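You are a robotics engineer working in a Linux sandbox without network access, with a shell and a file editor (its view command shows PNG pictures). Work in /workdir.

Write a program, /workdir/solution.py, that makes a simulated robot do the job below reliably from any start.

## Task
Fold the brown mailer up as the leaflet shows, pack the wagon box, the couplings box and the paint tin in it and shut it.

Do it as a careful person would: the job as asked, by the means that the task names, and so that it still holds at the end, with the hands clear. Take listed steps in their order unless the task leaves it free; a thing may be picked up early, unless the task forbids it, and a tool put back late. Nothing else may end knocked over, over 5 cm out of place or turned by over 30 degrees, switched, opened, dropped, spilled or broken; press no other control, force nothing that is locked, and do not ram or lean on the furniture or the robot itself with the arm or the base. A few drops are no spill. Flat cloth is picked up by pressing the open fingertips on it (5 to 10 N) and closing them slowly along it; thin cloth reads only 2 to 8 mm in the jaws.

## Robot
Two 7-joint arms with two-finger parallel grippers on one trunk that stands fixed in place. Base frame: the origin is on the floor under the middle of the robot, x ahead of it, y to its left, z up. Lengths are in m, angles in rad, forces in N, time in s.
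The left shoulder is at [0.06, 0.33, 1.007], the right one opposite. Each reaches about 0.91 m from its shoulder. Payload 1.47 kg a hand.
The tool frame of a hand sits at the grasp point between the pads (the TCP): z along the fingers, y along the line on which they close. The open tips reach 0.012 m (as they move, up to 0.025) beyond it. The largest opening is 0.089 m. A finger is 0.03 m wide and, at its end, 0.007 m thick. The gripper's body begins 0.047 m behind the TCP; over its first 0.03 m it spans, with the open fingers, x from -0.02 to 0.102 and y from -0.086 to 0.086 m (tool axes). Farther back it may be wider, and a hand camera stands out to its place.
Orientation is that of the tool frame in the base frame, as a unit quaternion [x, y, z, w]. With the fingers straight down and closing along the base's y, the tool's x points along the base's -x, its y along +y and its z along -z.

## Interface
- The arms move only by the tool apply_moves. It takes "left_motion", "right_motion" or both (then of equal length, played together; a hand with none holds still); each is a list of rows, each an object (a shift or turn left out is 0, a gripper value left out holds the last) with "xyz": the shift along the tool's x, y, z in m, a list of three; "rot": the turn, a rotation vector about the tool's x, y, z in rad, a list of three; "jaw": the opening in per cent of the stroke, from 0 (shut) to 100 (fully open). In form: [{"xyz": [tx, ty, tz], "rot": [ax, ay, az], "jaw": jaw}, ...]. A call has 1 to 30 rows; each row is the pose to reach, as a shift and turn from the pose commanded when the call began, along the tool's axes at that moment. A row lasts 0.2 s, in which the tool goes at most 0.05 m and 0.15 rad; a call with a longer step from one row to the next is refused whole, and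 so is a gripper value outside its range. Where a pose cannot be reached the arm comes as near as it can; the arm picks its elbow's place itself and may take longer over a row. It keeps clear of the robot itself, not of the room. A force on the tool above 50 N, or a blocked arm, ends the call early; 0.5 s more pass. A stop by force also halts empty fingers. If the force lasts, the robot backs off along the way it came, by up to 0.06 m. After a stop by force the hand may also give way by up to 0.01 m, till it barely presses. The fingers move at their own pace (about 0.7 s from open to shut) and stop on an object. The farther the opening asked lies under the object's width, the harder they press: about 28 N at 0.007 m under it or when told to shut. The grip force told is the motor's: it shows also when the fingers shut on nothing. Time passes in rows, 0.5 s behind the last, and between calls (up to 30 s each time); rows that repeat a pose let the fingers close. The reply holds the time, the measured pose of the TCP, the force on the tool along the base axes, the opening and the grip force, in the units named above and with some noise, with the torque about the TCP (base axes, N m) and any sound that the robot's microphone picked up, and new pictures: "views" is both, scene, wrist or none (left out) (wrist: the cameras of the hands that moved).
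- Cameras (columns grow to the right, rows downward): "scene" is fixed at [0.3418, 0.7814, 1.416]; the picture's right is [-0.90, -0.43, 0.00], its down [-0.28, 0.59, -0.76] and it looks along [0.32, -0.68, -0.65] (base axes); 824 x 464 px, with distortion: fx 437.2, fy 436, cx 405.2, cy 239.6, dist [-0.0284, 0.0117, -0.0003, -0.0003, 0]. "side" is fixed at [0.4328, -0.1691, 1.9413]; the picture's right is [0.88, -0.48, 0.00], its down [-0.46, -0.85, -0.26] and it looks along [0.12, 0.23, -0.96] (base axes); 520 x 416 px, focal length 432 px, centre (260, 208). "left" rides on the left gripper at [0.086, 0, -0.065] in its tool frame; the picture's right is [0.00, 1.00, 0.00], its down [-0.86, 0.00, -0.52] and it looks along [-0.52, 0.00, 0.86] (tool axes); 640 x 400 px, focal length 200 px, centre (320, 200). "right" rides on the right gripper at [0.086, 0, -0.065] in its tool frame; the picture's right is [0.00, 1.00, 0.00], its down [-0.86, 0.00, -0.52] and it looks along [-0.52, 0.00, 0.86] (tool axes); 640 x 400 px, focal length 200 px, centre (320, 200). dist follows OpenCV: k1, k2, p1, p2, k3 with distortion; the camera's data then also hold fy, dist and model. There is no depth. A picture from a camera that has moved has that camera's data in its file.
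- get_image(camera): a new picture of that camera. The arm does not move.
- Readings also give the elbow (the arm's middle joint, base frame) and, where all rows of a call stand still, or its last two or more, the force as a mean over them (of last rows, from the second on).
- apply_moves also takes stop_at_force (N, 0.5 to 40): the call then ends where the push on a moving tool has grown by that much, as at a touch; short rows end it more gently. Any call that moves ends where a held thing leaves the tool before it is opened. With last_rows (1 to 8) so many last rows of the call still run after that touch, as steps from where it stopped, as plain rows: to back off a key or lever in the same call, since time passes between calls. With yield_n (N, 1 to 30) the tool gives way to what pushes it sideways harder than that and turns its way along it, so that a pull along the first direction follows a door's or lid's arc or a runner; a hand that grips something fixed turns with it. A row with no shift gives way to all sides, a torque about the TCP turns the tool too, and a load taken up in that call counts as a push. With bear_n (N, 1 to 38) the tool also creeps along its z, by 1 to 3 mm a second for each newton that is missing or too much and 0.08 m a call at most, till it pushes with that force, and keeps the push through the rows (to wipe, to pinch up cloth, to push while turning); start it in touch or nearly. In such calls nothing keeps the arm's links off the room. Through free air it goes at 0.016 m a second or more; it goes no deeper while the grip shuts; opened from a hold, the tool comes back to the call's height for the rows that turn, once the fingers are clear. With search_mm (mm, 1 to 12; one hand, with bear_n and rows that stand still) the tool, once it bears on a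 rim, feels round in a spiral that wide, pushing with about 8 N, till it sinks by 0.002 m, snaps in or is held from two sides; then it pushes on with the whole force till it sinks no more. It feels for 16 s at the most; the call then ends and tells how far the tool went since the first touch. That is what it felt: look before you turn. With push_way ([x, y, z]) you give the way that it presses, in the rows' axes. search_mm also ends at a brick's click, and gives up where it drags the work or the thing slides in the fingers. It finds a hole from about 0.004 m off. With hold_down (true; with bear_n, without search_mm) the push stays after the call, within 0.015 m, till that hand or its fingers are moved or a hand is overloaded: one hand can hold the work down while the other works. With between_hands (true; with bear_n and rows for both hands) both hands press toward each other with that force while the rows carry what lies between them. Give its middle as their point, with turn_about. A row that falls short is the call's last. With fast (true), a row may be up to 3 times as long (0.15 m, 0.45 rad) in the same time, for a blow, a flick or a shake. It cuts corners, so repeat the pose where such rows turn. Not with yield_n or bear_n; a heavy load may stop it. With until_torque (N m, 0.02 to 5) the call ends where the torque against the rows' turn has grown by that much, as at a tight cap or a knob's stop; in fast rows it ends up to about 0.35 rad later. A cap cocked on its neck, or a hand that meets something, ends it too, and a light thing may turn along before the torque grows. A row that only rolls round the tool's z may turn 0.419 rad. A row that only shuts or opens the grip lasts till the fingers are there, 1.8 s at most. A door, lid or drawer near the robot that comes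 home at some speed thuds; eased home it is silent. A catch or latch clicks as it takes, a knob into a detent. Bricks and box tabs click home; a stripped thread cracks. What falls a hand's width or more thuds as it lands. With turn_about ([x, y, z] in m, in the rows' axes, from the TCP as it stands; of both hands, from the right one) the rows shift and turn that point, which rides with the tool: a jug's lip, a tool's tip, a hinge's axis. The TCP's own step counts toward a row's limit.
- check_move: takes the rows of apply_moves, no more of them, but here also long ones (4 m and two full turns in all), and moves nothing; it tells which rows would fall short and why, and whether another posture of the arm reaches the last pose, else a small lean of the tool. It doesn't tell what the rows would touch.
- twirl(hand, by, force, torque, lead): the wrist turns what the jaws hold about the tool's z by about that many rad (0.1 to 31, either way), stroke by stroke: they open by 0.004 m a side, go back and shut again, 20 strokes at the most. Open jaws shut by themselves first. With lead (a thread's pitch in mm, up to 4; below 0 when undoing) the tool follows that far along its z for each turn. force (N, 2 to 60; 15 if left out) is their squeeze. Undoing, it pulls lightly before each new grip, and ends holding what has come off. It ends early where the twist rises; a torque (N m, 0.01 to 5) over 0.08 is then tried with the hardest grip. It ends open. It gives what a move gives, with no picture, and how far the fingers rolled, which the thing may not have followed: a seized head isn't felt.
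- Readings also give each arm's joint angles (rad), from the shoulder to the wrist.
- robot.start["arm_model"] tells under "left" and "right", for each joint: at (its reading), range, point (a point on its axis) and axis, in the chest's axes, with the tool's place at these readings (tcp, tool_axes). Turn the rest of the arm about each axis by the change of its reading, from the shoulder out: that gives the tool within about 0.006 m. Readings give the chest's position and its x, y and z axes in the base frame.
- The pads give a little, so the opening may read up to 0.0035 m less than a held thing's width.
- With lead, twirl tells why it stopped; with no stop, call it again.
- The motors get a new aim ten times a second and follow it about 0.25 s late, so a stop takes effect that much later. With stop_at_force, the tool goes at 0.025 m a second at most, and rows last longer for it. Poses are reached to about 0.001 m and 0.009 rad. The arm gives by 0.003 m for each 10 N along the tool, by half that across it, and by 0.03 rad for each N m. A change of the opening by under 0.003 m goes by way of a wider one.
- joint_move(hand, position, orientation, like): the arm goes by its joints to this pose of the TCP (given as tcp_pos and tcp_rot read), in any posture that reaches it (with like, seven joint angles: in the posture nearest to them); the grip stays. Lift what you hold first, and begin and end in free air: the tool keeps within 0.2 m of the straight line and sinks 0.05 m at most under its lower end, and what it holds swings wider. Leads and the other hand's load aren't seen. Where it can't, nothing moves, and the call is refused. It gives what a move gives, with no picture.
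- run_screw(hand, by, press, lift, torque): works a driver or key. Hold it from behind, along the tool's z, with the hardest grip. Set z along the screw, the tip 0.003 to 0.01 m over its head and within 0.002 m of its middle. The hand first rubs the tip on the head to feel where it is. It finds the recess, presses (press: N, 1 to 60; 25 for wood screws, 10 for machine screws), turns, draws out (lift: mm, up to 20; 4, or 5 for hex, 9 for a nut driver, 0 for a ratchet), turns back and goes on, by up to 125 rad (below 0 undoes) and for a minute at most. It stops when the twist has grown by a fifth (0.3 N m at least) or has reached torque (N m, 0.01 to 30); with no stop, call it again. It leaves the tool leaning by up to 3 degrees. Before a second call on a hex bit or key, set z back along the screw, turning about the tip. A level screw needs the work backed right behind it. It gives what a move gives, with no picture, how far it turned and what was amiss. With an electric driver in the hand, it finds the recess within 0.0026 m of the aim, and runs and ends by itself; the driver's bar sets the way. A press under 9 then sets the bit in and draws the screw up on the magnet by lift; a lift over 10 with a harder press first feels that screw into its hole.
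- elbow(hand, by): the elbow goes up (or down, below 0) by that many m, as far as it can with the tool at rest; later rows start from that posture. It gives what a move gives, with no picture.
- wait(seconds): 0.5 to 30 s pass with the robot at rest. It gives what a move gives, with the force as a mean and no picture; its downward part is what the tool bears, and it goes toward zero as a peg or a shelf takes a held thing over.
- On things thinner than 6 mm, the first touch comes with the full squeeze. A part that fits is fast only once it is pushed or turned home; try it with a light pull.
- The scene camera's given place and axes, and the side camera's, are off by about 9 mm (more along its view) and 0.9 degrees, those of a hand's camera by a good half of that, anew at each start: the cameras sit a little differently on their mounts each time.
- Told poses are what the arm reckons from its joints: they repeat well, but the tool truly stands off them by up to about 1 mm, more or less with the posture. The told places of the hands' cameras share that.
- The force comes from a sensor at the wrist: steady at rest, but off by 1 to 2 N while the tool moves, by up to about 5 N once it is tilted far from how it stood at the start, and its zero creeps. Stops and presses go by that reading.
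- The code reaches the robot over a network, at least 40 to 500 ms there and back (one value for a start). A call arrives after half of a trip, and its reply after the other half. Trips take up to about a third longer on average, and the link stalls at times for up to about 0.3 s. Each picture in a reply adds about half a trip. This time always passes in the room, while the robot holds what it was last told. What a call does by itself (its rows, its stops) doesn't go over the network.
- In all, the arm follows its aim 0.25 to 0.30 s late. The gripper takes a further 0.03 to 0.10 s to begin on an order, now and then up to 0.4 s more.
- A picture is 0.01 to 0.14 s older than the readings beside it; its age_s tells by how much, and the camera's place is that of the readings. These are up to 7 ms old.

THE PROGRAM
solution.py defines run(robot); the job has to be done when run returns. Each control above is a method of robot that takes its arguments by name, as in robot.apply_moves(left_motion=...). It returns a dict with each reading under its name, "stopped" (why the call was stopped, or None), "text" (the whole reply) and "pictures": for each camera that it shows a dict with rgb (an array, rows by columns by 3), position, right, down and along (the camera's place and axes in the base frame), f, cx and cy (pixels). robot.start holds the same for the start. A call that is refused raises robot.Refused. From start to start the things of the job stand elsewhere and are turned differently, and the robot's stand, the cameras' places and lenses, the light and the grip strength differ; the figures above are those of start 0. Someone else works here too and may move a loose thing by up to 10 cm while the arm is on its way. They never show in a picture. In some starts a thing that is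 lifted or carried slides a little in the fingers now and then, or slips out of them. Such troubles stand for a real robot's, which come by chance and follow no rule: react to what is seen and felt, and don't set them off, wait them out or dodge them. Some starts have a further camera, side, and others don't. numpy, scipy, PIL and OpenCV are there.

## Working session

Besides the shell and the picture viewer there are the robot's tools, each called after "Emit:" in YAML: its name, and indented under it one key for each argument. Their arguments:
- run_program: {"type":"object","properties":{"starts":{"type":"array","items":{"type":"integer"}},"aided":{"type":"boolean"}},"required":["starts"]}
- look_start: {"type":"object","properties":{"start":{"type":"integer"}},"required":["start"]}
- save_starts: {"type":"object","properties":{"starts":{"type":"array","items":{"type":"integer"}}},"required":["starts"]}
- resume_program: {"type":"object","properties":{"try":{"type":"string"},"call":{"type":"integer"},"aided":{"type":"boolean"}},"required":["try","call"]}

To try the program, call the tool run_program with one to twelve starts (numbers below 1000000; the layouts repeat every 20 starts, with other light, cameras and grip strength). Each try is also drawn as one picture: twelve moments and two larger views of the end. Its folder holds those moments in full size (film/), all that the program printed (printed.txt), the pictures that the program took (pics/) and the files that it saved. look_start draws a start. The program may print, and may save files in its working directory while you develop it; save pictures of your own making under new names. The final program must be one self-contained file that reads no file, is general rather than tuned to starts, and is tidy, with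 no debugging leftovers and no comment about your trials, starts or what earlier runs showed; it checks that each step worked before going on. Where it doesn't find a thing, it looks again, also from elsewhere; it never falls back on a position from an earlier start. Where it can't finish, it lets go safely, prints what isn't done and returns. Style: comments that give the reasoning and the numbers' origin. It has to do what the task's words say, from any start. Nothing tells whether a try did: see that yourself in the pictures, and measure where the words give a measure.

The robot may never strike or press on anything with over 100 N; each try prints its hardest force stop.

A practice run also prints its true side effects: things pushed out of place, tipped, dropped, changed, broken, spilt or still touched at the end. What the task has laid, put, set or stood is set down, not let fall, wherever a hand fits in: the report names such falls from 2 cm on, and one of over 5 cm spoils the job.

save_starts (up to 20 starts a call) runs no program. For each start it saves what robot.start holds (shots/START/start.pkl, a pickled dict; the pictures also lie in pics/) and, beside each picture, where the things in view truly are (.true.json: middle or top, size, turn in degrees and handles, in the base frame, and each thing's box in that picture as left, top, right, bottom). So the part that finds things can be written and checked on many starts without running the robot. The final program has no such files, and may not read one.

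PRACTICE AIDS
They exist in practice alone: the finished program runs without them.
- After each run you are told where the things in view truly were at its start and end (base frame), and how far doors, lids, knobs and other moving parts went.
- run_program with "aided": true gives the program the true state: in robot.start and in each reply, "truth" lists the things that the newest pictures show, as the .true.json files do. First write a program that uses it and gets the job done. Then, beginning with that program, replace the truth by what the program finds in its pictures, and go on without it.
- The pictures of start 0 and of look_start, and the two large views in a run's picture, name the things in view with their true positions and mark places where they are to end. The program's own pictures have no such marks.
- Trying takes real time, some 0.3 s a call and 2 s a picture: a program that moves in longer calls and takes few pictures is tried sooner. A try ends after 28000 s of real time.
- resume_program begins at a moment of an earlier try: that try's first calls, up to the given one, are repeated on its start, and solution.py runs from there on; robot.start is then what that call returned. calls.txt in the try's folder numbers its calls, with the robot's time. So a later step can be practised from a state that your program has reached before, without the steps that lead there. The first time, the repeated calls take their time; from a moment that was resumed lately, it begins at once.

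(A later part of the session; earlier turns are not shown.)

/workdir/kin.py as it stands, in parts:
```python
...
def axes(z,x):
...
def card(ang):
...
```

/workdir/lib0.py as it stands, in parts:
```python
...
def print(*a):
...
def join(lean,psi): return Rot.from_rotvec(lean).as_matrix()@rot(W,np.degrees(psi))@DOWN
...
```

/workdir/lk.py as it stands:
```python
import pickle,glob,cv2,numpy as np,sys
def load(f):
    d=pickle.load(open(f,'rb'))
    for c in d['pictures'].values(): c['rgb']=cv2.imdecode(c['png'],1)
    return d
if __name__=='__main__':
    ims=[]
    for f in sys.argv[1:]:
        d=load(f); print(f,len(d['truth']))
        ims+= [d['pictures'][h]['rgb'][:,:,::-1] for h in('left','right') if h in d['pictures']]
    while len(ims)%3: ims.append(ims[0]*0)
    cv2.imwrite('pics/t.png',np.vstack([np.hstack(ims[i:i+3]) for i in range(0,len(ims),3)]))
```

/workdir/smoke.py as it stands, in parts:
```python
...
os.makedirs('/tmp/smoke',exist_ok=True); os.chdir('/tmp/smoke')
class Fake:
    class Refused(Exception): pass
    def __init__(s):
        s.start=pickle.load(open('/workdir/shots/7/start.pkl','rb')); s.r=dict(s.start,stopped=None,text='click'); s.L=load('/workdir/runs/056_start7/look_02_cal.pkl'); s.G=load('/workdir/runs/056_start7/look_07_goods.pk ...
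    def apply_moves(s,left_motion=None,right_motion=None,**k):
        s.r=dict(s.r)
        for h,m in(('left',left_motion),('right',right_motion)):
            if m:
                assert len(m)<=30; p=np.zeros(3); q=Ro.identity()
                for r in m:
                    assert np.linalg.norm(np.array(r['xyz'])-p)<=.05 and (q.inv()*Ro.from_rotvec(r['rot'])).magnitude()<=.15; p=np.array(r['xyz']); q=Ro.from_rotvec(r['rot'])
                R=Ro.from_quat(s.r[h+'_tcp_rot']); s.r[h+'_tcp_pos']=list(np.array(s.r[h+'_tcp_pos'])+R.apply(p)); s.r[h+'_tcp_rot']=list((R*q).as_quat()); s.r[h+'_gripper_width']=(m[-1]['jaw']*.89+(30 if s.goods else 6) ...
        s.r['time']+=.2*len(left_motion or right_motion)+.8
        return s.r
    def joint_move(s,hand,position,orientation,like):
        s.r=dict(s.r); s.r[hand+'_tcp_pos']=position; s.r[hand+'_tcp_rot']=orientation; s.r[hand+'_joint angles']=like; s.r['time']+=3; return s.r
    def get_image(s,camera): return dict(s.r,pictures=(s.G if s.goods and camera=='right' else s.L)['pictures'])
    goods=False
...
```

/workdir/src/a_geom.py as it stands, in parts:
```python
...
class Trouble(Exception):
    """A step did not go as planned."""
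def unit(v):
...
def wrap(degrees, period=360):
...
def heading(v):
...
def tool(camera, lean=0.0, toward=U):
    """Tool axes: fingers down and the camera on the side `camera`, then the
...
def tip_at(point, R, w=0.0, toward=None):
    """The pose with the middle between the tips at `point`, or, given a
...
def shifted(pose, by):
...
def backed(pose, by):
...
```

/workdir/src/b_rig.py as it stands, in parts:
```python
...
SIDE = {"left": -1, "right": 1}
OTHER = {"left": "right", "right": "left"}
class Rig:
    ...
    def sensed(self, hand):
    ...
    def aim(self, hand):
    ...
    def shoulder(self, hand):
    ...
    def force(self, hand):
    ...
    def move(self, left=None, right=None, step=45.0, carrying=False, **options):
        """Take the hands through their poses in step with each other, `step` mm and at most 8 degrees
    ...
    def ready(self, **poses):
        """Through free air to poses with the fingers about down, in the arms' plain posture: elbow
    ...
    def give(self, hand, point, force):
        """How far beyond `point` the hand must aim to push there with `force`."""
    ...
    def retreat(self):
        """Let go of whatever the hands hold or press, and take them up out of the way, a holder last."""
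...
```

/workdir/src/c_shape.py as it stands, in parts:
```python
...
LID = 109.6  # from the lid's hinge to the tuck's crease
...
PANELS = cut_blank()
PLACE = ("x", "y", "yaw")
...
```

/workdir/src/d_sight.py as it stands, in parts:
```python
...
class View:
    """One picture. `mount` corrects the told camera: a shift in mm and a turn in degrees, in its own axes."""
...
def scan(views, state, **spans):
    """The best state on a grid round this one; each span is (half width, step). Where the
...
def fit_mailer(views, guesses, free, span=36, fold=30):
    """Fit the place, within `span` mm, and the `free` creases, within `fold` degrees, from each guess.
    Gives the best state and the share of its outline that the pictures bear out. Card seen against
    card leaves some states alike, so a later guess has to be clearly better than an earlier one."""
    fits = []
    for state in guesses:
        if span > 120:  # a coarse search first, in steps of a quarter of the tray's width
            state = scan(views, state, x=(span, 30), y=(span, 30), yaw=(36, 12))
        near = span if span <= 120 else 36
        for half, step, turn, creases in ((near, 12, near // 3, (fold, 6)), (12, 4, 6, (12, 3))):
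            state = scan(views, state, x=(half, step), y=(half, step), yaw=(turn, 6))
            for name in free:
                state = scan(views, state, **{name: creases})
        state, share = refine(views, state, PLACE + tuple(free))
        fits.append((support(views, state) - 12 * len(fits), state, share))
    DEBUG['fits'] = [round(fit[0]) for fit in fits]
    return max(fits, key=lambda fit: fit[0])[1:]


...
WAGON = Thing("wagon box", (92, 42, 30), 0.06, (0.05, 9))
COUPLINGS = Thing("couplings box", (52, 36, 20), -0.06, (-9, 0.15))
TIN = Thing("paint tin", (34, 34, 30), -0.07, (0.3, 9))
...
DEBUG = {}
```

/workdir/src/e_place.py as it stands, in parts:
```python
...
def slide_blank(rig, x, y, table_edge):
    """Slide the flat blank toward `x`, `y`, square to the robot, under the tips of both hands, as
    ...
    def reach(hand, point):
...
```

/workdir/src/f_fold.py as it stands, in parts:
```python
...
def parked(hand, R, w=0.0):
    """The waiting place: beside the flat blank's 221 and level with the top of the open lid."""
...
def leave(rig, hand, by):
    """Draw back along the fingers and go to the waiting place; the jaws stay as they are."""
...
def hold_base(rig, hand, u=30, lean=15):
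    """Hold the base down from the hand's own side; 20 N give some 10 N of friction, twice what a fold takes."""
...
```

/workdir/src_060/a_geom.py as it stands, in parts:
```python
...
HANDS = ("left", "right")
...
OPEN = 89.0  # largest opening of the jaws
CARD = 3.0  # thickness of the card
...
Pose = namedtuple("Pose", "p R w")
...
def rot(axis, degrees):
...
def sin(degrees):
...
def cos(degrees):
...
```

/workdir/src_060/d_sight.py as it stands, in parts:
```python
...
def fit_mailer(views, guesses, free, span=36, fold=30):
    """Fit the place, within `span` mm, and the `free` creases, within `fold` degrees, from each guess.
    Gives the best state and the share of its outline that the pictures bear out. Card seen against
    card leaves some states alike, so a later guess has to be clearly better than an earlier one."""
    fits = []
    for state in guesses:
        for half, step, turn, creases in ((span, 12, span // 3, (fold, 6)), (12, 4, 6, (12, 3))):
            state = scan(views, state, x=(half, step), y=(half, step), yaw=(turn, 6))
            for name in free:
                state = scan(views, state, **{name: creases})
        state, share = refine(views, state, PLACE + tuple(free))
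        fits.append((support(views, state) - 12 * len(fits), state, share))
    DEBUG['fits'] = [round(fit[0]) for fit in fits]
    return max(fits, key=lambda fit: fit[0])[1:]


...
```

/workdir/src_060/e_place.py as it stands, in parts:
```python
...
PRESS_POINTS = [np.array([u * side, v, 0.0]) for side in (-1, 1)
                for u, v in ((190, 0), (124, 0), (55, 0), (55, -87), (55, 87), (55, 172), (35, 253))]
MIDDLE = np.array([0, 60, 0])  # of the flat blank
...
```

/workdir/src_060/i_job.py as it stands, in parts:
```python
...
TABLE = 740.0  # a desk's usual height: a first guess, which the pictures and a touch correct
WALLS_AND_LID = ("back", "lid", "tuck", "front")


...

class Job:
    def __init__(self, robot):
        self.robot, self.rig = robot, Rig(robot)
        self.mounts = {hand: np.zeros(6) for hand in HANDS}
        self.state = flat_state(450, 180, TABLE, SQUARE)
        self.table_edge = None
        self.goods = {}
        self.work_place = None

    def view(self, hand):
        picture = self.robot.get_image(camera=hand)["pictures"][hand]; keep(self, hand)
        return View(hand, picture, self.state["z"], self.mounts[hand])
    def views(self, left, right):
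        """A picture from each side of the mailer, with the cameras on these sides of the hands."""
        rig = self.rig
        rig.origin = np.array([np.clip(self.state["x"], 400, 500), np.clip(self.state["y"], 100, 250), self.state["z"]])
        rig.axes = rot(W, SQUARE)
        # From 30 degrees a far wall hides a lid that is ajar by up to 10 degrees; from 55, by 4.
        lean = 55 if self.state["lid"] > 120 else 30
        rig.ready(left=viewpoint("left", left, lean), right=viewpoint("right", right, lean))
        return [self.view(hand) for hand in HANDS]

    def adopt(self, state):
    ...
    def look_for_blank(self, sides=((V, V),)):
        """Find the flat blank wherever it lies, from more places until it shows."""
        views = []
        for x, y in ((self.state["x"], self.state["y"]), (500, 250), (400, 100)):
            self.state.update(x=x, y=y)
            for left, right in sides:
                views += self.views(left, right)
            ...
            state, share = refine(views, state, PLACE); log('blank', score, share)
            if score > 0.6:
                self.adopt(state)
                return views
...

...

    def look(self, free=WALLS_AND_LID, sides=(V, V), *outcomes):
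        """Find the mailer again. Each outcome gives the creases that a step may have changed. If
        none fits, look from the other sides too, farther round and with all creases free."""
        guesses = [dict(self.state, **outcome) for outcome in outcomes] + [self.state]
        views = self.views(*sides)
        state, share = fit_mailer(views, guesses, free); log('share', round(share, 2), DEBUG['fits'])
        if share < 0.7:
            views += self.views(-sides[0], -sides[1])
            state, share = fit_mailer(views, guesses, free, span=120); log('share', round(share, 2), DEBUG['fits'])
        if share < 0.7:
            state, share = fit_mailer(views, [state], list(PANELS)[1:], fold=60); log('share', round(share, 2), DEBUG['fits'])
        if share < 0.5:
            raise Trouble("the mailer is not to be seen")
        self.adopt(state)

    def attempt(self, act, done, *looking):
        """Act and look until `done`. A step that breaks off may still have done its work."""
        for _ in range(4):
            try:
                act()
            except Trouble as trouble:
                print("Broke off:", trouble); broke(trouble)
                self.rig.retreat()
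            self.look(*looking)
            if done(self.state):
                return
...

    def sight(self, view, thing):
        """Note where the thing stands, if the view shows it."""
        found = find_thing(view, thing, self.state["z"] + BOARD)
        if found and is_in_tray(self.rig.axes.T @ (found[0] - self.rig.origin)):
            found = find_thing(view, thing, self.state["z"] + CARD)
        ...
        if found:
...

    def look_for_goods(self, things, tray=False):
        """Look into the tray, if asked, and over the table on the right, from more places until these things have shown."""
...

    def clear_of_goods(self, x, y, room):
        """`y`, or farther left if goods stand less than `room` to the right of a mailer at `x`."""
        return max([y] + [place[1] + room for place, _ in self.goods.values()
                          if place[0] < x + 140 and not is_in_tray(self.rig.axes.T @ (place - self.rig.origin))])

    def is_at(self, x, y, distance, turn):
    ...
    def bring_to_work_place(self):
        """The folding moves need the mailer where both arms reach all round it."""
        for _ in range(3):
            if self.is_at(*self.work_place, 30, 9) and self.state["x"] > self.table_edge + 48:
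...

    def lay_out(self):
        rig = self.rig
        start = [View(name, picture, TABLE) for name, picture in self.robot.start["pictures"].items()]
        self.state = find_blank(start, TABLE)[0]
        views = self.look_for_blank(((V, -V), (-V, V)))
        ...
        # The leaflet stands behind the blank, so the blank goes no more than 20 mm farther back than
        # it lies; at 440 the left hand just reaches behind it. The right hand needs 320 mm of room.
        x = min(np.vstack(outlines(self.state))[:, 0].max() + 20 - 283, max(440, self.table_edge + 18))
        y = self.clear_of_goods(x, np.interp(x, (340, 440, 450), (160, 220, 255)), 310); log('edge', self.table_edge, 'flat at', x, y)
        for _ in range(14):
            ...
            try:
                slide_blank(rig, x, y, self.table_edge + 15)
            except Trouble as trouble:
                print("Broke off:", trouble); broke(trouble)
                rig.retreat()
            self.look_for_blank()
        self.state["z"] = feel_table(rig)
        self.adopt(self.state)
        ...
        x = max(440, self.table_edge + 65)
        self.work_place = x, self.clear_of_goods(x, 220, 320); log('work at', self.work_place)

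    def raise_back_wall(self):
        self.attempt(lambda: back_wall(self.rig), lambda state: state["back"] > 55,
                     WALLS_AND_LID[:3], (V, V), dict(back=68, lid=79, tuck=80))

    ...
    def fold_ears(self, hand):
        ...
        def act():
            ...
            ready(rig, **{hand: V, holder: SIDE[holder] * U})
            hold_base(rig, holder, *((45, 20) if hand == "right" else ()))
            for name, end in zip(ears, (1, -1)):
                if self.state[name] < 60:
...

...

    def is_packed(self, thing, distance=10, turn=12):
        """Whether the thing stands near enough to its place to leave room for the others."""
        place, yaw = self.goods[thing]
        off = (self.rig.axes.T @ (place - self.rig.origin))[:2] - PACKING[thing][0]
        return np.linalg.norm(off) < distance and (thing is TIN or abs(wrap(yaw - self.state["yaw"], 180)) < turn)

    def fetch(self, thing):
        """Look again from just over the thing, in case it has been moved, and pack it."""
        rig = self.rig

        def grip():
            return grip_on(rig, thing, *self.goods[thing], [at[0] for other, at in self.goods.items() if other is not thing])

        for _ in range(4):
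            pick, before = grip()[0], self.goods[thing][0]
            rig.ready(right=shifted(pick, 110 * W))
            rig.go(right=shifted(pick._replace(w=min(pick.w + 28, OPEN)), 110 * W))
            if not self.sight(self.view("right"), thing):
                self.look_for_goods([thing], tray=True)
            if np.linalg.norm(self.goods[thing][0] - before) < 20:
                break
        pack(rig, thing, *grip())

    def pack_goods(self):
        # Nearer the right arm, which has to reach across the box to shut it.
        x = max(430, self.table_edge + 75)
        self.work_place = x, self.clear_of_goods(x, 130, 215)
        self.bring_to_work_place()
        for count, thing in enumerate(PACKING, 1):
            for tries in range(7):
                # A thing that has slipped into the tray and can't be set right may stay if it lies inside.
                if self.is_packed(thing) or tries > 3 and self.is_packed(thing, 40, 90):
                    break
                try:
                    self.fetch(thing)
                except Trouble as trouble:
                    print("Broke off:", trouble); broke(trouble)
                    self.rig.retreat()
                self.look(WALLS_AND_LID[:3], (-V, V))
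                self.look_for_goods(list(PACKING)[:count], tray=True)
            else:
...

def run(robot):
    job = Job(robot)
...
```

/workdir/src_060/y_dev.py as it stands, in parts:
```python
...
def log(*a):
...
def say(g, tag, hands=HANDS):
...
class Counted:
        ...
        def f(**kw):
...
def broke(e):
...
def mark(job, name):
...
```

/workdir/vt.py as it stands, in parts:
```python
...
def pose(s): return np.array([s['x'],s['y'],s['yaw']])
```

```bash
cd /workdir && cat > src/g_pack.py <<'E'


# ---------------------------------------------------------------------------------------------
# Packing, with the right hand.

BOARD = 6.0  # thickness of the board that the goods stand on
# Where each thing goes in the tray, 170 by 106 inside, and the side of the hand's camera there, away from
# the lid. The jaws close across that side, so the fingers find 20 mm or more beside each thing.
PACKING = {WAGON: ((-22, -16), -U), COUPLINGS: ((-22, 29), -V), TIN: ((50, 4), -U)}
LANE = 205  # the u along which a load passes the open lid: the wing's 134, half a wagon box, and 25 to spare


def is_in_tray(point):
    return (abs(point[:2]) < (85, 56)).all()


def grip_height(thing):
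    """Of the tips over the thing's foot: 13 mm down a box's sides, and below the middle of the
    tin, so that it is held even if it lies on its side."""
    return 11 if thing is TIN else thing.size[2] - 13


def grip_on(rig, thing, place, yaw, others):
    """The right hand's pose round a thing at `place` and `yaw` (base frame), and its lean."""
    tips = rig.axes.T @ (place - rig.origin) + grip_height(thing) * W
    out = (tips - rig.shoulder("right")) * [1, 1, 0]
    # The camera goes on the far side, where the wrist has most play; in the tray, away from the lid.
    side = -U - V if is_in_tray(tips) else out
    if thing is TIN:  # any way round: keep the fingers off the nearest other thing
        camera = rig.axes.T @ min((other - place for other in others), key=np.linalg.norm) * [1, 1, 0]
        camera = -U if is_in_tray(tips) else camera if np.linalg.norm(camera) < 90 else out
    else:
        camera = rig.axes.T @ rot(W, yaw + (90 if thing is COUPLINGS else 0)) @ U
    camera = unit(camera) * (1 if camera @ side >= 0 else -1)
    lean = np.interp(np.linalg.norm(out), (680, 780), (0, 22))  # upright, the hand reaches 700 from the shoulder
    return tip_at(tips, tool(camera, lean, -camera), thing.size[0 if thing is COUPLINGS else 1]), lean


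def holds(rig):
    """The goods are 20 mm or more across, whichever way they lie."""
    return rig.aim("right").w == 0 and rig.sensed("right").w > 15


def set_down(rig, pose):
    """Lower the load toward `pose` until it touches. False if it meets something on the way."""
    if not rig.move(right=shifted(pose, 14 * W), stop_at_force=6, carrying=True):
        return False
    rig.move(right=shifted(pose, -10 * W), stop_at_force=3, step=4, carrying=True); say(rig, 'down'); log(rig.sensed('right').p - pose.p)
    return True


def pack(rig, thing, pick, lean):
    """Carry a thing from the pose `pick` to its place in the tray and set it down."""
    spot, camera = PACKING[thing]
    wide = pick._replace(w=min(pick.w + (14 if is_in_tray(pick.p) else 28), OPEN))
    rig.go(right=[shifted(wide, z * W) for z in (110, 70)])
    rig.move(right=wide, stop_at_force=8, carrying=True); say(rig, 'at')
    if rig.sensed("right").p[2] > pick.p[2] + 7:
        raise Trouble("the fingers met something over the %s" % thing.name)
    shut = rig.aim("right")._replace(w=0)
    rig.go(right=[shut] * 2); say(rig, 'grip'); log(rig.sensed('right').w, rig.force('right'))
    if not holds(rig):
        raise Trouble("the %s is not in the jaws" % thing.name)
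    place = tip_at((*spot, CARD + grip_height(thing)), tool(camera, lean, -camera), pick.w)._replace(w=0)
    # No higher than it takes to clear the walls, 64 high, so that a thing that slips has not far to fall.
    lifted, over = shifted(shut, 85 * W), shifted(place, 85 * W)
    # The wrist rolls the way that keeps its camera from passing the shoulder, where its joint ends.
    out = heading(pick.p - rig.shoulder("right"))
    first, last = (wrap(heading(pose.R[:, 0]) - out) for pose in (lifted, over))
    way = [lifted, Pose(over.p * W + [LANE, -16, 0], rot(W, (last - first) / 2) @ lifted.R, 0), over]
    if is_in_tray(pick.p):
        del way[1]
    elif lifted.p[0] < LANE and lifted.p[1] > 0:
        way.insert(1, shifted(lifted, (LANE - lifted.p[0]) * U))
    placed = rig.move(right=way, carrying=True) and set_down(rig, place)
    if not placed and holds(rig):  # something is in the way: back to where it stood
        raised = shifted(rig.aim("right"), max(over.p[2] - rig.aim("right").p[2], 0) * W)
        nearest = np.argmin([np.linalg.norm(pose.p - raised.p) for pose in way])
        rig.move(right=[raised] + way[nearest::-1], carrying=True)
        set_down(rig, shut)
    let_go = rig.aim("right")._replace(w=max(rig.sensed("right").w, pick.w) + 8)
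    rig.go(right=[let_go] * 2 + [shifted(let_go, 100 * W), shifted(let_go, 130 * W + 60 * U)]); say(rig, 'packed')
    if not placed:
        raise Trouble(rig.problem)
E
cat > src/h_shut.py <<'E'


# ---------------------------------------------------------------------------------------------
# Shutting. Wings and tuck enter the tray only when folded by 90 degrees or more, and spring back from
# that. So they are creased first, and then held in while the lid comes down: the wings until the side
# walls keep them, the tuck until the front wall does. Here `lid` is 0 lying back and 180 shut.


def lid_axes(lid):
    """Along the lid from its hinge, and out of its outer face."""
    return V * cos(lid) + W * sin(lid), V * sin(lid) - W * cos(lid)


def on_lid(lid, u, s, inside=0.0, back=5.0):
    """A point `s` from the hinge. The back wall leans out as far as its ears let it, which sets that 5 mm back."""
    along, outer = lid_axes(lid)
    return np.array([u, 56.5 + back, 62.3]) + s * along - inside * outer


def crease_wing(rig, hand, lid, tuck):
    """Sweep a wing round its crease at u = 82 to 110 degrees. The other hand takes the lid by the tuck, and keeps it."""
    holder, side = OTHER[hand], SIDE[hand]

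    def tip(u, inside):
        return tip_at(on_lid(lid, side * u, 60, inside), tool(-V, 50, side * U))

    u, lean = (30, 30) if holder == "right" else (-10, 0)  # the right hand leans to reach that far
    start = tip_at(on_lid(lid, u, LID) + 22 * lid_axes(tuck)[0], rot(U, tuck - 90) @ tool(-U, lean, U), 60)
    rig.go(**{holder: [shifted(backed(start, 50), -120 * side * U), backed(start, 50), start]})
    rig.go(**{holder: [start._replace(w=0)] * 2}); say(rig, 'tuck')
    rig.go(**{hand: [shifted(tip(200, 0), 50 * W), tip(165, -36), tip(120, -34)]})
    rig.go(**{hand: [tip(120, -15), tip(120, 10), tip(110, 32), tip(92, 46), tip(71, 46), tip(71, 46)]}, step=12); say(rig, 'wing')
    rig.go(**{hand: [tip(100, 50), tip(150, 50)]}, step=25); say(rig, 'off')
    leave(rig, hand, 30)


def crease_flaps(rig, lid, tuck):
    """Crease both wings and the tuck; all three then rest at about 50 degrees, and the lid upright."""
    def on_wall(w):
        return tip_at((89.8, -14, 47), tool(-V, 40, -V), w)  # leaning forward, clear of the wing

    def over_tuck(lid, fold, radius, off=0.0):
        """The shut left fingers, upright, on the tuck's outer face."""
        along, outer = lid_axes(lid + fold)
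        return tip_at(on_lid(lid, 0, LID) + radius * along + (CARD / 2 + 4.5 * abs(outer[1]) + off) * outer, tool(-U))

    ready(rig, left=-U, right=-U)
    rig.go(left=parked("left", tool(-V)))
    crease_wing(rig, "left", lid, tuck)
    rig.go(right=[rig.aim("right")._replace(w=60)] * 2)
    leave(rig, "right", 50); say(rig, 'released')
    ready(rig, left=-U, right=-V)
    crease_wing(rig, "right", lid, tuck)
    # The right hand holds the tray by its side wall, or the push on the tuck would tip it.
    rig.go(right=[shifted(backed(on_wall(38), 70), 60 * U), backed(on_wall(38), 50), on_wall(38)]); say(rig, 'at wall')
    rig.go(right=[on_wall(0)] * 2); say(rig, 'wall'); log(rig.sensed('right').w)
    rig.pressing.add("right")
    rig.go(right=shifted(on_wall(0), rig.give("right", on_wall(0).p, -6 * W)), step=3)
    let_go, behind = rig.aim("left")._replace(w=44), over_tuck(lid, tuck - lid, 36, 26)
    rig.go(left=[let_go] * 2 + [backed(let_go, 55)] + [shifted(behind, 45 * W)] * 2 + [behind]); say(rig, 'behind')
    # At 111 degrees the wings meet the side walls' tops and prop the lid, so that the tuck folds instead.
    rig.go(left=[over_tuck(70, 20, 34), over_tuck(90, 25, 34), over_tuck(110, 28, 36)], step=20); say(rig, 'pushed')
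    rig.go(left=[over_tuck(111, *p) for p in ((45, 41), (65, 42), (85, 42), (102, 41), (102, 41))], step=10); say(rig, 'tuck bent')
    rig.go(left=[over_tuck(111, 75, 50), shifted(over_tuck(111, 60, 62), 40 * W)], step=20); say(rig, 'eased')
    leave(rig, "left", 30)
    rig.go(right=on_wall(0), step=3)
    rig.pressing.discard("right")
    rig.go(right=[on_wall(36)] * 2)
    leave(rig, "right", 50); say(rig, 'creased')


def on_wing(hand, lid, s, reach, wing, depth):
    """One finger's corner on the lid, `s` from the hinge and `reach` from the middle; the
    other's beside the wing, `wing` from the middle and `depth` inside the lid."""
    side = SIDE[hand]
    along, outer = lid_axes(lid)
    # The hands lean apart, and back while the lid is steep.
    z = -unit([side * np.interp(lid, (145, 166), (0.85, 0.4)), np.interp(lid, (75, 100, 140), (0.52, 0.28, 0)), 1])
    span = side * (wing - reach) * U - (depth + CARD / 2) * outer
    span -= along * (span @ z) / (along @ z)
    y = -side * unit(span)
    x = np.cross(y, z)
    x, y = x * -np.sign(x @ along), y * -np.sign(x @ along)
    corner = on_lid(lid, side * reach, s, -CARD / 2)
    return tip_at(corner + 15 * x, np.stack([x, y, z], 1), min(np.linalg.norm(span), OPEN), -span)


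def wings_in(rig, lid):
    """Each hand pinches a wing to 100 degrees against the lid, and both take the lid down."""
    def go(*way, **options):
        rig.go(*[[on_wing(hand, *p) for p in way] for hand in HANDS], **options)

    ready(rig, left=V, right=V)
    wide = {hand: on_wing(hand, lid - 8, 102, 62, 122, 42) for hand in HANDS}
    rig.go(**{hand: [shifted(pose, SIDE[hand] * 70 * U + 60 * W), backed(pose, 30), pose] for hand, pose in wide.items()}); say(rig, 'wide')
    go((lid - 3, 102, 60, 114, 38), (lid - 3, 101, 54, 98, 36), (lid - 2, 99, 50, 85, 32), (lid, 96, 48, 76, 28), step=8); say(rig, 'wings')
    go((96, 92, 48, 76, 27), (108, 87, 48, 76, 27), step=4); say(rig, 108)
    go((118, 84, 48, 76, 27), (130, 82, 48, 76, 27), (142, 82, 48, 76, 27), step=4); say(rig, 142)
    # The wings are in. The outer fingers make way for the walls, and the inner ones crease the lid's
    # hinge as far as the tuck allows, so that the lid rests at 135 to 140 and keeps the wings in.
    go((146, 82, 49, 92, 28), (152, 84, 50, 112, 28), (160, 88, 52, 120, 28), *[(167, 90, 52, 120, 26)] * 2, step=6); say(rig, 'pressed')
    go(*[(angle, 88, 52, 120, 28) for angle in (150, 130, 115)], step=10); say(rig, 'eased')
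    rig.go(*[[backed(rig.aim(hand), 50), parked(hand, rig.aim(hand).R, 78)] for hand in HANDS]); say(rig, 'left')


def tuck_in(rig):
    """The left hand pinches the tuck against the lid and takes it in behind the front wall. The right
    fingers stand behind the back wall, so that neither the box nor the hinge can give way."""
    def on_tuck(lid, fold, radius, s):
        """One finger on the lid, `s` from its hinge, and the other on the tuck, `radius` from its crease."""
        back = on_lid(lid, -15, s, -CARD / 2, 0)
        along, outer = lid_axes(lid + fold)
        span = back - (on_lid(lid, -15, LID, back=0) + radius * along + CARD / 2 * outer)
        return tip_at(back, tool(-U, np.degrees(np.arctan2(span[2], span[1])), -V), np.linalg.norm(span), V)

    toward = unit([1, 0.17, 0])  # 10 degrees off the wall, so that the tips touch it first
    stop = tip_at((-20, 70.5, 44), tool(np.cross(W, toward), 55, toward))  # the wall's face and about half a finger
    start = on_tuck(122, 40, 48, 75)
    ready(rig, left=-U, right=V)
    rig.go([shifted(start, -100 * U + 50 * W), backed(start, 40), start],
           [shifted(stop, 160 * U + 30 * V + 60 * W), shifted(stop, 20 * V + 10 * W), shifted(stop, 10 * V)]); say(rig, 'before')
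    rig.go(on_tuck(140, 40, 48, 75), stop, step=8); say(rig, 'on lid')
    # Folded by 120 degrees, the tuck's edge passes 5 inside the front wall's top, with the lid at 149.
    rig.go(left=[on_tuck(140, 55, 47, 73), on_tuck(140, 78, 44, 68)], step=6); say(rig, 78)
    rig.go(left=[on_tuck(140, 98, 40, 64)] + [on_tuck(140, 120, 37, 62)] * 2, step=6); say(rig, 120)
    rig.go(left=on_tuck(149, 120, 36, 62), step=4); say(rig, 'edge')
    # The finger slides up the tuck ahead of the wall, and lets go when 30 of its 56 mm are in.
    rig.go(left=[on_tuck(158, 114, 33, 62), on_tuck(166, 104, 25, 62)], step=4); say(rig, 'in')
    rig.go(left=[tip_at(on_lid(lid, -15, 62, -CARD / 2, 0), tool(-U, 2, -V), 72, V) for lid in (167, 177)], step=4); say(rig, 'down')
    rig.go(left=[shifted(rig.aim("left"), 30 * W)] * 2); say(rig, 'lifted')
    rig.go(right=[shifted(stop, 20 * V + 30 * W), shifted(stop, 130 * U + 20 * V + 70 * W)])
    leave(rig, "right", 30)


def press_lid(rig):
    """Press the lid flush near its front edge; 8 N overcome the flaps' friction and leave no mark."""
    top = tip_at(on_lid(180, -10, 92, -CARD / 2, 0), tool(-U))
    rig.go(left=[backed(top, 45)] * 3 + [backed(top, 15)])
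    rig.go(left=[top, shifted(top, rig.give("left", top.p, -8 * W))], step=4); say(rig, 'pressed')
    leave(rig, "left", 60); say(rig, 'shut')
E
python3 - <<'E'
p='/workdir/src/i_job.py'; s=open(p).read()
def rep(a,b):
    global s
    assert s.count(a)==1,a
    s=s.replace(a,b)
rep('''WALLS_AND_LID = ("back", "lid", "tuck", "front")
''','''LID_CHAIN = ("back", "lid", "tuck")
WALLS_AND_LID = LID_CHAIN + ("front",)
WINGS = ("left wing", "right wing")
''')
s=s.replace('WALLS_AND_LID[:3]','LID_CHAIN')
rep('''class Job:
''','''class Job:
    """The steps. The angles that they expect are where the creases rest after springing back."""

''')
rep('''        rig.origin = np.array([np.clip(self.state["x"], 400, 500), np.clip(self.state["y"], 100, 250), self.state["z"]])
''','''        x, y = np.clip((self.state["x"], self.state["y"]), (400, 100), (500, 250))  # where both arms reach
        rig.origin = np.array([x, y, self.state["z"]])
''')
rep('''            if score > 0.6:
''','''            if score > 0.6:  # of 2 for card all over the shape and none round it
''')
rep('''        if share < 0.7:
            state, share = fit_mailer(views, [state], list(PANELS)[1:], fold=60); log('share', round(share, 2), DEBUG['fits'])
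''','''        if share < 0.5:
            state, share = fit_mailer(views, guesses, free, span=300); log('share', round(share, 2), DEBUG['fits'])
        if 0.4 < share < 0.7:
            state, share = fit_mailer(views, [state], list(PANELS)[1:], fold=60); log('share', round(share, 2), DEBUG['fits'])
''')
rep('''    def clear_of_goods(self, x, y, room):
        """`y`, or farther left if goods stand less than `room` to the right of a mailer at `x`."""
        return max([y] + [place[1] + room for place, _ in self.goods.values()
                          if place[0] < x + 140 and not is_in_tray(self.rig.axes.T @ (place - self.rig.origin))])
''','''    def in_work_frame(self, thing):
        return self.rig.axes.T @ (self.goods[thing][0] - self.rig.origin)

    def clear_of(self, things, x, y, room, depth=140):
        """`y`, or farther left if things stand less than `room` to the right of a mailer at `x` and
        less than `depth` behind it."""
        places = [self.goods[thing][0] for thing in things if not is_in_tray(self.in_work_frame(thing))]
        return max([y] + [place[1] + room for place in places if place[0] < x + depth])
''')
rep('''        """The folding moves need the mailer where both arms reach all round it."""
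''','''        """The folding moves need the mailer where both arms reach all round it, and its base on the table."""
''')
rep('''    def lay_out(self):
        rig = self.rig
''','''    def lay_out(self):
        """Find everything, slide the blank square, and fit the cameras' mounts on it from six sides."""
        rig = self.rig
''')
rep('''        # it lies; at 440 the left hand just reaches behind it. The right hand needs 320 mm of room.
''','''        # it lies; at 440 the left hand just reaches behind it. The right hand needs the blank's 221
        # and 90 to 100 more beside it.
''')
rep('y = self.clear_of_goods(x, np.interp(x, (340, 440, 450), (160, 220, 255)), 310)','y = self.clear_of(PACKING, x, np.interp(x, (340, 440, 450), (160, 220, 255)), 310)')
rep('self.work_place = x, self.clear_of_goods(x, 220, 320)','self.work_place = x, self.clear_of(PACKING, x, 220, 320)')
rep('''            except Trouble as trouble:
                print("Broke off:", trouble); broke(trouble)
                rig.retreat()
            self.look_for_blank()
''','''            self.look_for_blank()
''')
rep('''            try:
                slide_blank(rig, x, y, self.table_edge + 15)
''','''            self.venture(lambda: slide_blank(rig, x, y, self.table_edge + 15))
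''')
rep('''    def attempt(self, act, done, *looking):
        """Act and look until `done`. A step that breaks off may still have done its work."""
        for _ in range(4):
            try:
                act()
            except Trouble as trouble:
                print("Broke off:", trouble); broke(trouble)
                self.rig.retreat()
''','''    def venture(self, act):
        """A move that breaks off may still have done its work: let go, and leave it to the next look."""
        try:
            act()
        except Trouble as trouble:
            print("Broke off:", trouble); broke(trouble)
            self.rig.retreat()

    def attempt(self, act, done, *looking):
        """Act and look until `done`."""
        for _ in range(4):
            self.venture(act)
''')
rep('''            hold_base(rig, holder, *((45, 20) if hand == "right" else ()))
''','''            # While its own side's ears still stand out, the holder has room to keep farther off.
            hold_base(rig, holder, *((45, 20) if hand == "right" else ()))
''')
a=s.index('    def is_packed(self'); b=s.index('def run(robot)')
s=s[:a]+'''    def is_packed(self, thing, distance=10, turn=12):
        """Whether the thing stands near enough to its place to leave room for the others."""
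        off = np.linalg.norm(self.in_work_frame(thing)[:2] - PACKING[thing][0])
        return off < distance and (thing is TIN or abs(wrap(self.goods[thing][1] - self.state["yaw"], 180)) < turn)

    def make_room(self, things):
        """Keep the lid's wing, out to 134, a hand's 115 from these things, as far as the tray stays in reach."""
        x, y = self.work_place
        self.work_place = x, min(self.clear_of(things, x, y, 250, 185), np.interp(x, (430, 510), (215, 150)))
        self.bring_to_work_place()

    def fetch(self, thing):
        """Look again from just over the thing, in case it has been moved, and pack it."""
        rig = self.rig

        def grip():
            others = [place for other, (place, _) in self.goods.items() if other is not thing]
            return grip_on(rig, thing, *self.goods[thing], others)

        for _ in range(4):
            if not is_in_tray(self.in_work_frame(thing)):
                self.make_room([thing])
            pick, before = grip()[0], self.goods[thing][0]
            rig.ready(right=shifted(pick, 110 * W))
            rig.go(right=shifted(pick._replace(w=min(pick.w + 28, OPEN)), 110 * W))
            if not self.sight(self.view("right"), thing):
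                self.look_for_goods([thing], tray=True)
            if np.linalg.norm(self.goods[thing][0] - before) < 20:
                break
        pack(rig, thing, *grip())

    def pack_goods(self):
        # Nearer the right arm, which has to reach across the box; shutting will push that 30 toward the edge.
        self.work_place = max(430, self.table_edge + 75), 130
        self.make_room(PACKING)
        for count, thing in enumerate(PACKING, 1):
            for tries in range(7):
                # A thing that has slipped into the tray and can't be set right may stay if it lies inside.
                if self.is_packed(thing) or tries > 3 and self.is_packed(thing, 40, 90):
                    break
                self.venture(lambda: self.fetch(thing))
                self.look(LID_CHAIN, (-V, V))
                self.look_for_goods(list(PACKING)[:count], tray=True)
            else:
                raise Trouble("the %s could not be put in" % thing.name)
        if not all(is_in_tray(self.in_work_frame(thing)) for thing in PACKING):
            raise Trouble("not all of the goods are in the tray")

    def crease_lid_flaps(self):
        self.attempt(lambda: crease_flaps(self.rig, self.state["lid"], self.state["tuck"]),
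                     lambda state: min(state[name] for name in WINGS) > 30 and state["tuck"] - state["lid"] > 30,
                     LID_CHAIN + WINGS, (V, -V), dict(dict.fromkeys(WINGS, 55), lid=85, tuck=136))

    def put_wings_in(self):
        self.attempt(lambda: wings_in(self.rig, self.state["lid"]),
                     lambda state: state["lid"] > 120 and min(state[name] for name in WINGS) > 75,
                     LID_CHAIN + WINGS, (-V, V), dict(dict.fromkeys(WINGS, 88), lid=138, tuck=185))

    def shut_lid(self):
        """With the tuck outside the lid springs back to 155 or less; with it inside, friction holds it past 165."""
        presses = []

        def act():
            if self.state["lid"] < 162:
                tuck_in(self.rig)
            else:
                ready(self.rig, left=-U)
            press_lid(self.rig)
            presses.append(self.state["lid"])

        # The pictures give the lid to some 5 degrees, so one that has been pressed twice may read that much less.
        self.attempt(act, lambda state: state["lid"] > (167 if presses and presses[-1] >= 162 else 172),
                     LID_CHAIN, (-V, V), dict(lid=180, tuck=267))


'''+s[b:]
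rep('''        if found and is_in_tray(''','''        if found and is_in_tray(''')
open(p,'w').write(s)
E
cat >> smoke.py <<'E'
E
python3 - <<'E'
p='/workdir/smoke.py'; s=open(p).read()
s=s.replace("        s.r['time']+=.2*len","        CALLS.append(' '.join(f\"{h[0]}{np.round(np.array(s.r[h+'_tcp_pos'])*1000,1)+0}{np.round(Ro.from_quat(s.r[h+'_tcp_rot']).as_matrix()[:,::2].ravel(),2)+0}{len(m)},{m[-1]['jaw']:.0f}\" for h,m in(('left',left_motion),('right',right_motion)) if m)+' '+[f.name for f in __import__('traceback').extract_stack() if f.name not in('go','move','play','apply_moves','f')][-1][:0])\n        s.r['time']+=.2*len")
s=s.replace("class Fake:","CALLS=[]\nclass Fake:")+"open(sys.argv[1] if len(sys.argv)>1 else '/tmp/calls.txt','w').write('\\n'.join(CALLS))\n"
open(p,'w').write(s)
E
mv src src_new && cp -r src_060 src && sed -i 's/((190, 0), (124, 0), (55, 0)/((124, 0), (55, 0)/' src/e_place.py && ./mk && python3 smoke.py /tmp/old.txt | tail -2; rm -r src && mv src_new src && ./mk && python3 smoke.py /tmp/new.txt | tail -2; wc -l /tmp/old.txt /tmp/new.txt; diff /tmp/old.txt /tmp/new.txt | grep -E '^[0-9]' | tr '\n' ' '
```

```text
built 1504 lines 20:37:53
The mailer is folded, packed and shut.
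608.7999999999997
built 1637 lines 20:37:57
The mailer is folded, packed and shut.
609.1999999999997
  244 /tmp/old.txt
  244 /tmp/new.txt
  488 total
156,159c156,159 165,171c165,171 176,181c176,181 187,245c187,245 
```

```bash
cd /workdir && sed -i 's/x, y, 250, 185)/x, y, 215, 140)/' solution.py && python3 smoke.py /tmp/new.txt | tail -1; diff /tmp/old.txt /tmp/new.txt | cut -c1-150 | head -60; ./mk; cat g6.py | head -30
```

```text
608.9999999999998
187c187
< r[434.   80.  852.9][ 0.  0.  1.  0.  0. -1.]11,0 
---
> r[434.   80.  852.9][ 0.  0.  1.  0.  0. -1.]12,0 
210,219c210,219
< r[394.5  40.2 794.9][-0.8  0.6  0.   0.  -0.6 -0.8]12,43 
< r[394.3  40.2 795.1][-0.8  0.6  0.   0.  -0.6 -0.8]2,0 
< r[393.4  39.1 792.1][-0.8  0.6  0.   0.  -0.6 -0.8]2,0 
< l[583.3 130.  940.5][ 0.  0.  1.  0.  0. -1.]8,0 r[393.4  39.1 792.1][-0.8  0.6  0.   0.  -0.6 -0.8]8,0 
< l[430.3 130.  946.5][ 0.  0.  1.  0.  0. -1.]9,0 r[393.4  39.1 792.1][-0.8  0.6  0.   0.  -0.6 -0.8]9,0 
< l[415.7 130.  899.4][ 0.  0.  1.  0.  0. -1.]9,0 r[393.4  39.1 792.1][-0.8  0.6  0.   0.  -0.6 -0.8]9,0 
< l[391.3 130.  970.3][ 0.  0.  1.  0.  0. -1.]5,0 r[393.4  39.1 792.1][-0.8  0.6  0.   0.  -0.6 -0.8]5,0 
< l[410.  390.  973.8][ 0.  0.  1.  0.  0. -1.]8,0 r[393.4  39.1 792.1][-0.8  0.6  0.   0.  -0.6 -0.8]8,0 
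< r[394.3  40.2 795.1][-0.8  0.6  0.   0.  -0.6 -0.8]2,0 
< r[394.3  40.2 795.1][-0.8  0.6  0.   0.  -0.6 -0.8]2,40 
---
> r[400.5  40.2 794.9][-0.8  0.6  0.   0.  -0.6 -0.8]12,43 
> r[400.3  40.2 795.1][-0.8  0.6  0.   0.  -0.6 -0.8]2,0 
> r[399.4  39.1 792.1][-0.8  0.6  0.   0.  -0.6 -0.8]2,0 
> l[583.3 130.  940.5][ 0.  0.  1.  0.  0. -1.]8,0 r[399.4  39.1 792.1][-0.8  0.6  0.   0.  -0.6 -0.8]8,0 
> l[430.3 130.  946.5][ 0.  0.  1.  0.  0. -1.]9,0 r[399.4  39.1 792.1][-0.8  0.6  0.   0.  -0.6 -0.8]9,0 
> l[415.7 130.  899.4][ 0.  0.  1.  0.  0. -1.]9,0 r[399.4  39.1 792.1][-0.8  0.6  0.   0.  -0.6 -0.8]9,0 
> l[391.3 130.  970.3][ 0.  0.  1.  0.  0. -1.]5,0 r[399.4  39.1 792.1][-0.8  0.6  0.   0.  -0.6 -0.8]5,0 
> l[410.  390.  973.8][ 0.  0.  1.  0.  0. -1.]8,0 r[399.4  39.1 792.1][-0.8  0.6  0.   0.  -0.6 -0.8]8,0 
> r[400.3  40.2 795.1][-0.8  0.6  0.   0.  -0.6 -0.8]2,0 
> r[400.3  40.2 795.1][-0.8  0.6  0.   0.  -0.6 -0.8]2,40 
240a241
> r[ 413.3 -149.7  963.4][ 1.  -0.1  0.2  0.8  0.  -0.6]7,0 
244d244
< r[ 413.3 -149.7  963.4][ 1.  -0.1  0.2  0.8  0.  -0.6]7,0 
built 1637 lines 20:38:13
exec(open('vt.py').read())
import re
W4=WALLS_AND_LID
def cfg(step):
    hand='left' if 'left' in step else 'right'
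    if 'back wall' in step: return W4[:3],[dict(back=68, lid=79, tuck=80)]
    if 'front wall' in step: return W4,[dict(front=70)]
    if 'ears' in step:
        ears=(hand+' back ear',hand+' front ear'); ch=('left outer','left top') if hand=='left' else ()
        return W4+ears+ch,[dict(dict.fromkeys(ears,80),**dict.fromkeys(ch,20))]
    if 'bend' in step: return W4,[dict(lid=42,tuck=60)]
    if 'lock' in step:
        o,t,i=(hand+p for p in (' outer',' top',' inner'))
        return W4+(o,),[{o:90,t:81,i:99,hand+' front ear':90,hand+' back ear':90,'back':84,'front':84,'lid':61,'tuck':78},{o:52,t:46,i:65}]
def short(n): return ''.join(w[0] for w in n.split()) if ' ' in n else n
for run in sys.argv[1:]:
    for l in open(f'runs/{run}/log.txt'):
        if l.startswith('STEP'): step=l
        if l.startswith('LOOK') and cfg(step) and re.search('ears|lock',step):
            n=int(l.split()[1][1:]); D=[load(glob.glob(f'runs/{run}/view_{k:03d}*')[0]) for k in (n-2,n-1)]
            views=[View(h,p,D[0]['state']['z'],d['mounts'][h]) for d in D for h,p in d['pictures'].items()]
            free,out=cfg(step); st=D[0]['state']; t0=time.time()
            s,share=fit_mailer(views,[dict(st,**o) for o in out]+[st],free)
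            T={**D[0]['truth'],**D[1]['truth']}
            print(run[9:],n,step[5:25],f'{share:.2f}',DEBUG['fits'],*[f"{short(k)}={s[k]:.0f}" for k in free[4:]],'| true',*[f"{short(k)}={t['now']:.0f}" for k,t in T.items() if 'now' in t and any(k.startswith(f) for f in free[4:])],f'{time.time()-t0:.1f}s')
```

```bash
cd /workdir && cat > g9.py <<'E'
exec(open('vt.py').read())
D=[load(glob.glob(f'runs/060_start54/view_{k:03d}*')[0]) for k in range(38,42)]
views=[View(h,p,D[0]['state']['z'],d['mounts'][h]) for d in D for h,p in d['pictures'].items()]
for span in (120,300):
    t0=time.time(); s,share=fit_mailer(views,[D[0]['state']],LID_CHAIN,span=span); print(span,share,[round(s[k]) for k in PLACE+LID_CHAIN],time.time()-t0)
E
cat vt.py | head; python3 g9.py
```

```text
import sys,time,json,pickle,glob
for f in sorted(glob.glob('/workdir/src/[a-x]_*.py')): exec(open(f).read())
np.set_printoptions(precision=1,suppress=True,linewidth=200)
_s=open('/workdir/src/y_dev.py').read(); exec(_s[_s.index('def true_pose'):_s.index('def truth_frame')])
from lk import load
def draw(view,state,S=2,crop=(120,0,520,260),found=None):
    im=cv2.resize(view.picture['rgb'][:,:,::-1],None,fx=S,fy=S,interpolation=cv2.INTER_CUBIC); im=(255*(im/255.)**.7).astype(np.uint8)
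    for o in outlines(state): cv2.polylines(im,[np.int32(((view.project(o)+.5)*S-.5)*16)],True,(0,200,0),1,cv2.LINE_AA,4)
    if found is not None:
        for p in found[3]:
120 0.15020297699594046 [560, -54, -75, 128, -10, 134] 3.844878673553467
300 0.1350210970464135 [231, 410, -81, 59, 74, 103] 2.121392250061035
```

```bash
cd /workdir && cat lv.py | head -20; python3 lv.py 060 54:38 54:39 54:40 54:41
```

```text
import sys,glob; from lk import *
ims=[]
for a in sys.argv[2:]:
    s,n=a.split(':'); d=load(glob.glob(f'runs/{sys.argv[1]}_start{s}/view_{int(n):03d}*')[0]); ims.append(list(d['pictures'].values())[0]['rgb'][:,:,::-1])
c=3 if len(ims)>4 or len(ims)==3 else 2
while len(ims)%c: ims.append(ims[0]*0)
cv2.imwrite('pics/t.png',np.vstack([np.hstack(ims[i:i+c]) for i in range(0,len(ims),c)]))
```

View /workdir/pics/t.png

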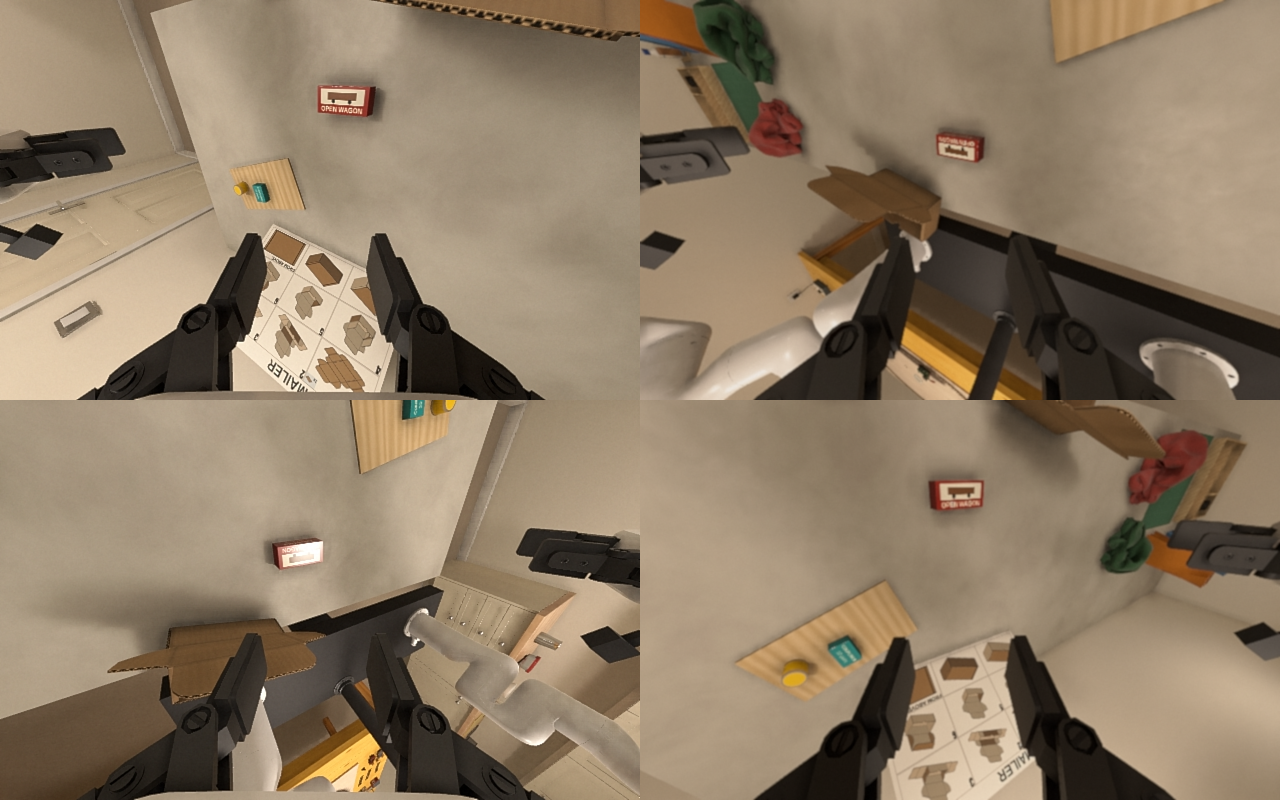

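```bash
cd /workdir && python3 - <<'E'
p='src/d_sight.py'; s=open(p).read()
s=s.replace('''        if span > 120:  # a coarse search first, in steps of a quarter of the tray's width
            state = scan(views, state, x=(span, 30), y=(span, 30), yaw=(36, 12))
        near = span if span <= 120 else 36
        for half, step, turn, creases in ((near, 12, near // 3, (fold, 6)), (12, 4, 6, (12, 3))):
''','''        for half, step, turn, creases in ((span, 12, span // 3, (fold, 6)), (12, 4, 6, (12, 3))):
''')
open(p,'w').write(s)
p='src/i_job.py'; s=open(p).read()
a=s.index('    def look(self'); b=s.index('    def venture(')
s=s[:a]+'''    def look(self, free=WALLS_AND_LID, sides=(V, V), *outcomes):
        """Find the mailer again. Each outcome gives the creases that a step may have changed. The right
        state fits over 0.7 of the outline; the rest is hidden by the fingers or seen against other card."""
        def fit(views, span):
            guesses = [dict(self.state, **outcome) for outcome in outcomes] + [self.state]
            return fit_mailer(views, guesses, free, span)

        other_sides = -sides[0], -sides[1]
        views = self.views(*sides)
        state, share = fit(views, 36); log('share', round(share, 2), DEBUG['fits'])
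        if share < 0.7:  # someone may have moved it by 100
            views += self.views(*other_sides)
            state, share = fit(views, 120); log('share', round(share, 2), DEBUG['fits'])
        if share < 0.6:  # it may lie at the pictures' margins: look where most card shows
            self.state = scan(views, self.state, x=(300, 30), y=(300, 30))
            views = self.views(*sides) + self.views(*other_sides)
            state, share = fit(views, 120); log('share', round(share, 2), DEBUG['fits'])
        if 0.3 < share < 0.7:  # other creases may have moved
            state, share = fit_mailer(views, [state], list(PANELS)[1:], fold=60); log('share', round(share, 2), DEBUG['fits'])
        if share < 0.5:
            raise Trouble("the mailer is not to be seen")
        self.adopt(state)

'''+s[b:]
open(p,'w').write(s)
E
./mk && python3 smoke.py | tail -2; grep -h "^share" runs/060_*/log.txt | awk '{print int($2*20)/20}' | sort -n | uniq -c | tr '\n' ';'; cp solution.py /tmp/dev.py; ./mk final && python3 smoke.py | tail -2 && grep -nE "say\(|log\(|DEBUG|keep\(|report\(|broke\(|mark\(|heard\(|begin\(" solution.py; awk 'length>120' solution.py | wc -l; python3 -m pyflakes solution.py 2>&1 | head; ./mk
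```

```text
built 1640 lines 20:39:05
The mailer is folded, packed and shut.
609.1999999999997
      1 0.05;      1 0.15;      3 0.65;      7 0.7;     25 0.75;     23 0.8;     54 0.85;     44 0.9;     35 0.95;built 1556 lines 20:39:09
The mailer is folded, packed and shut.
609.1999999999997
379:CARD_RED = 0.34  # log(red / blue) of the brown card over that of the grey table, in any light
390:        red, green = np.log(rgb[..., 0] / rgb[..., 2]), np.log(rgb[..., 0] / rgb[..., 1])
18
python3.13: No module named pyflakes
built 1640 lines 20:39:12
```

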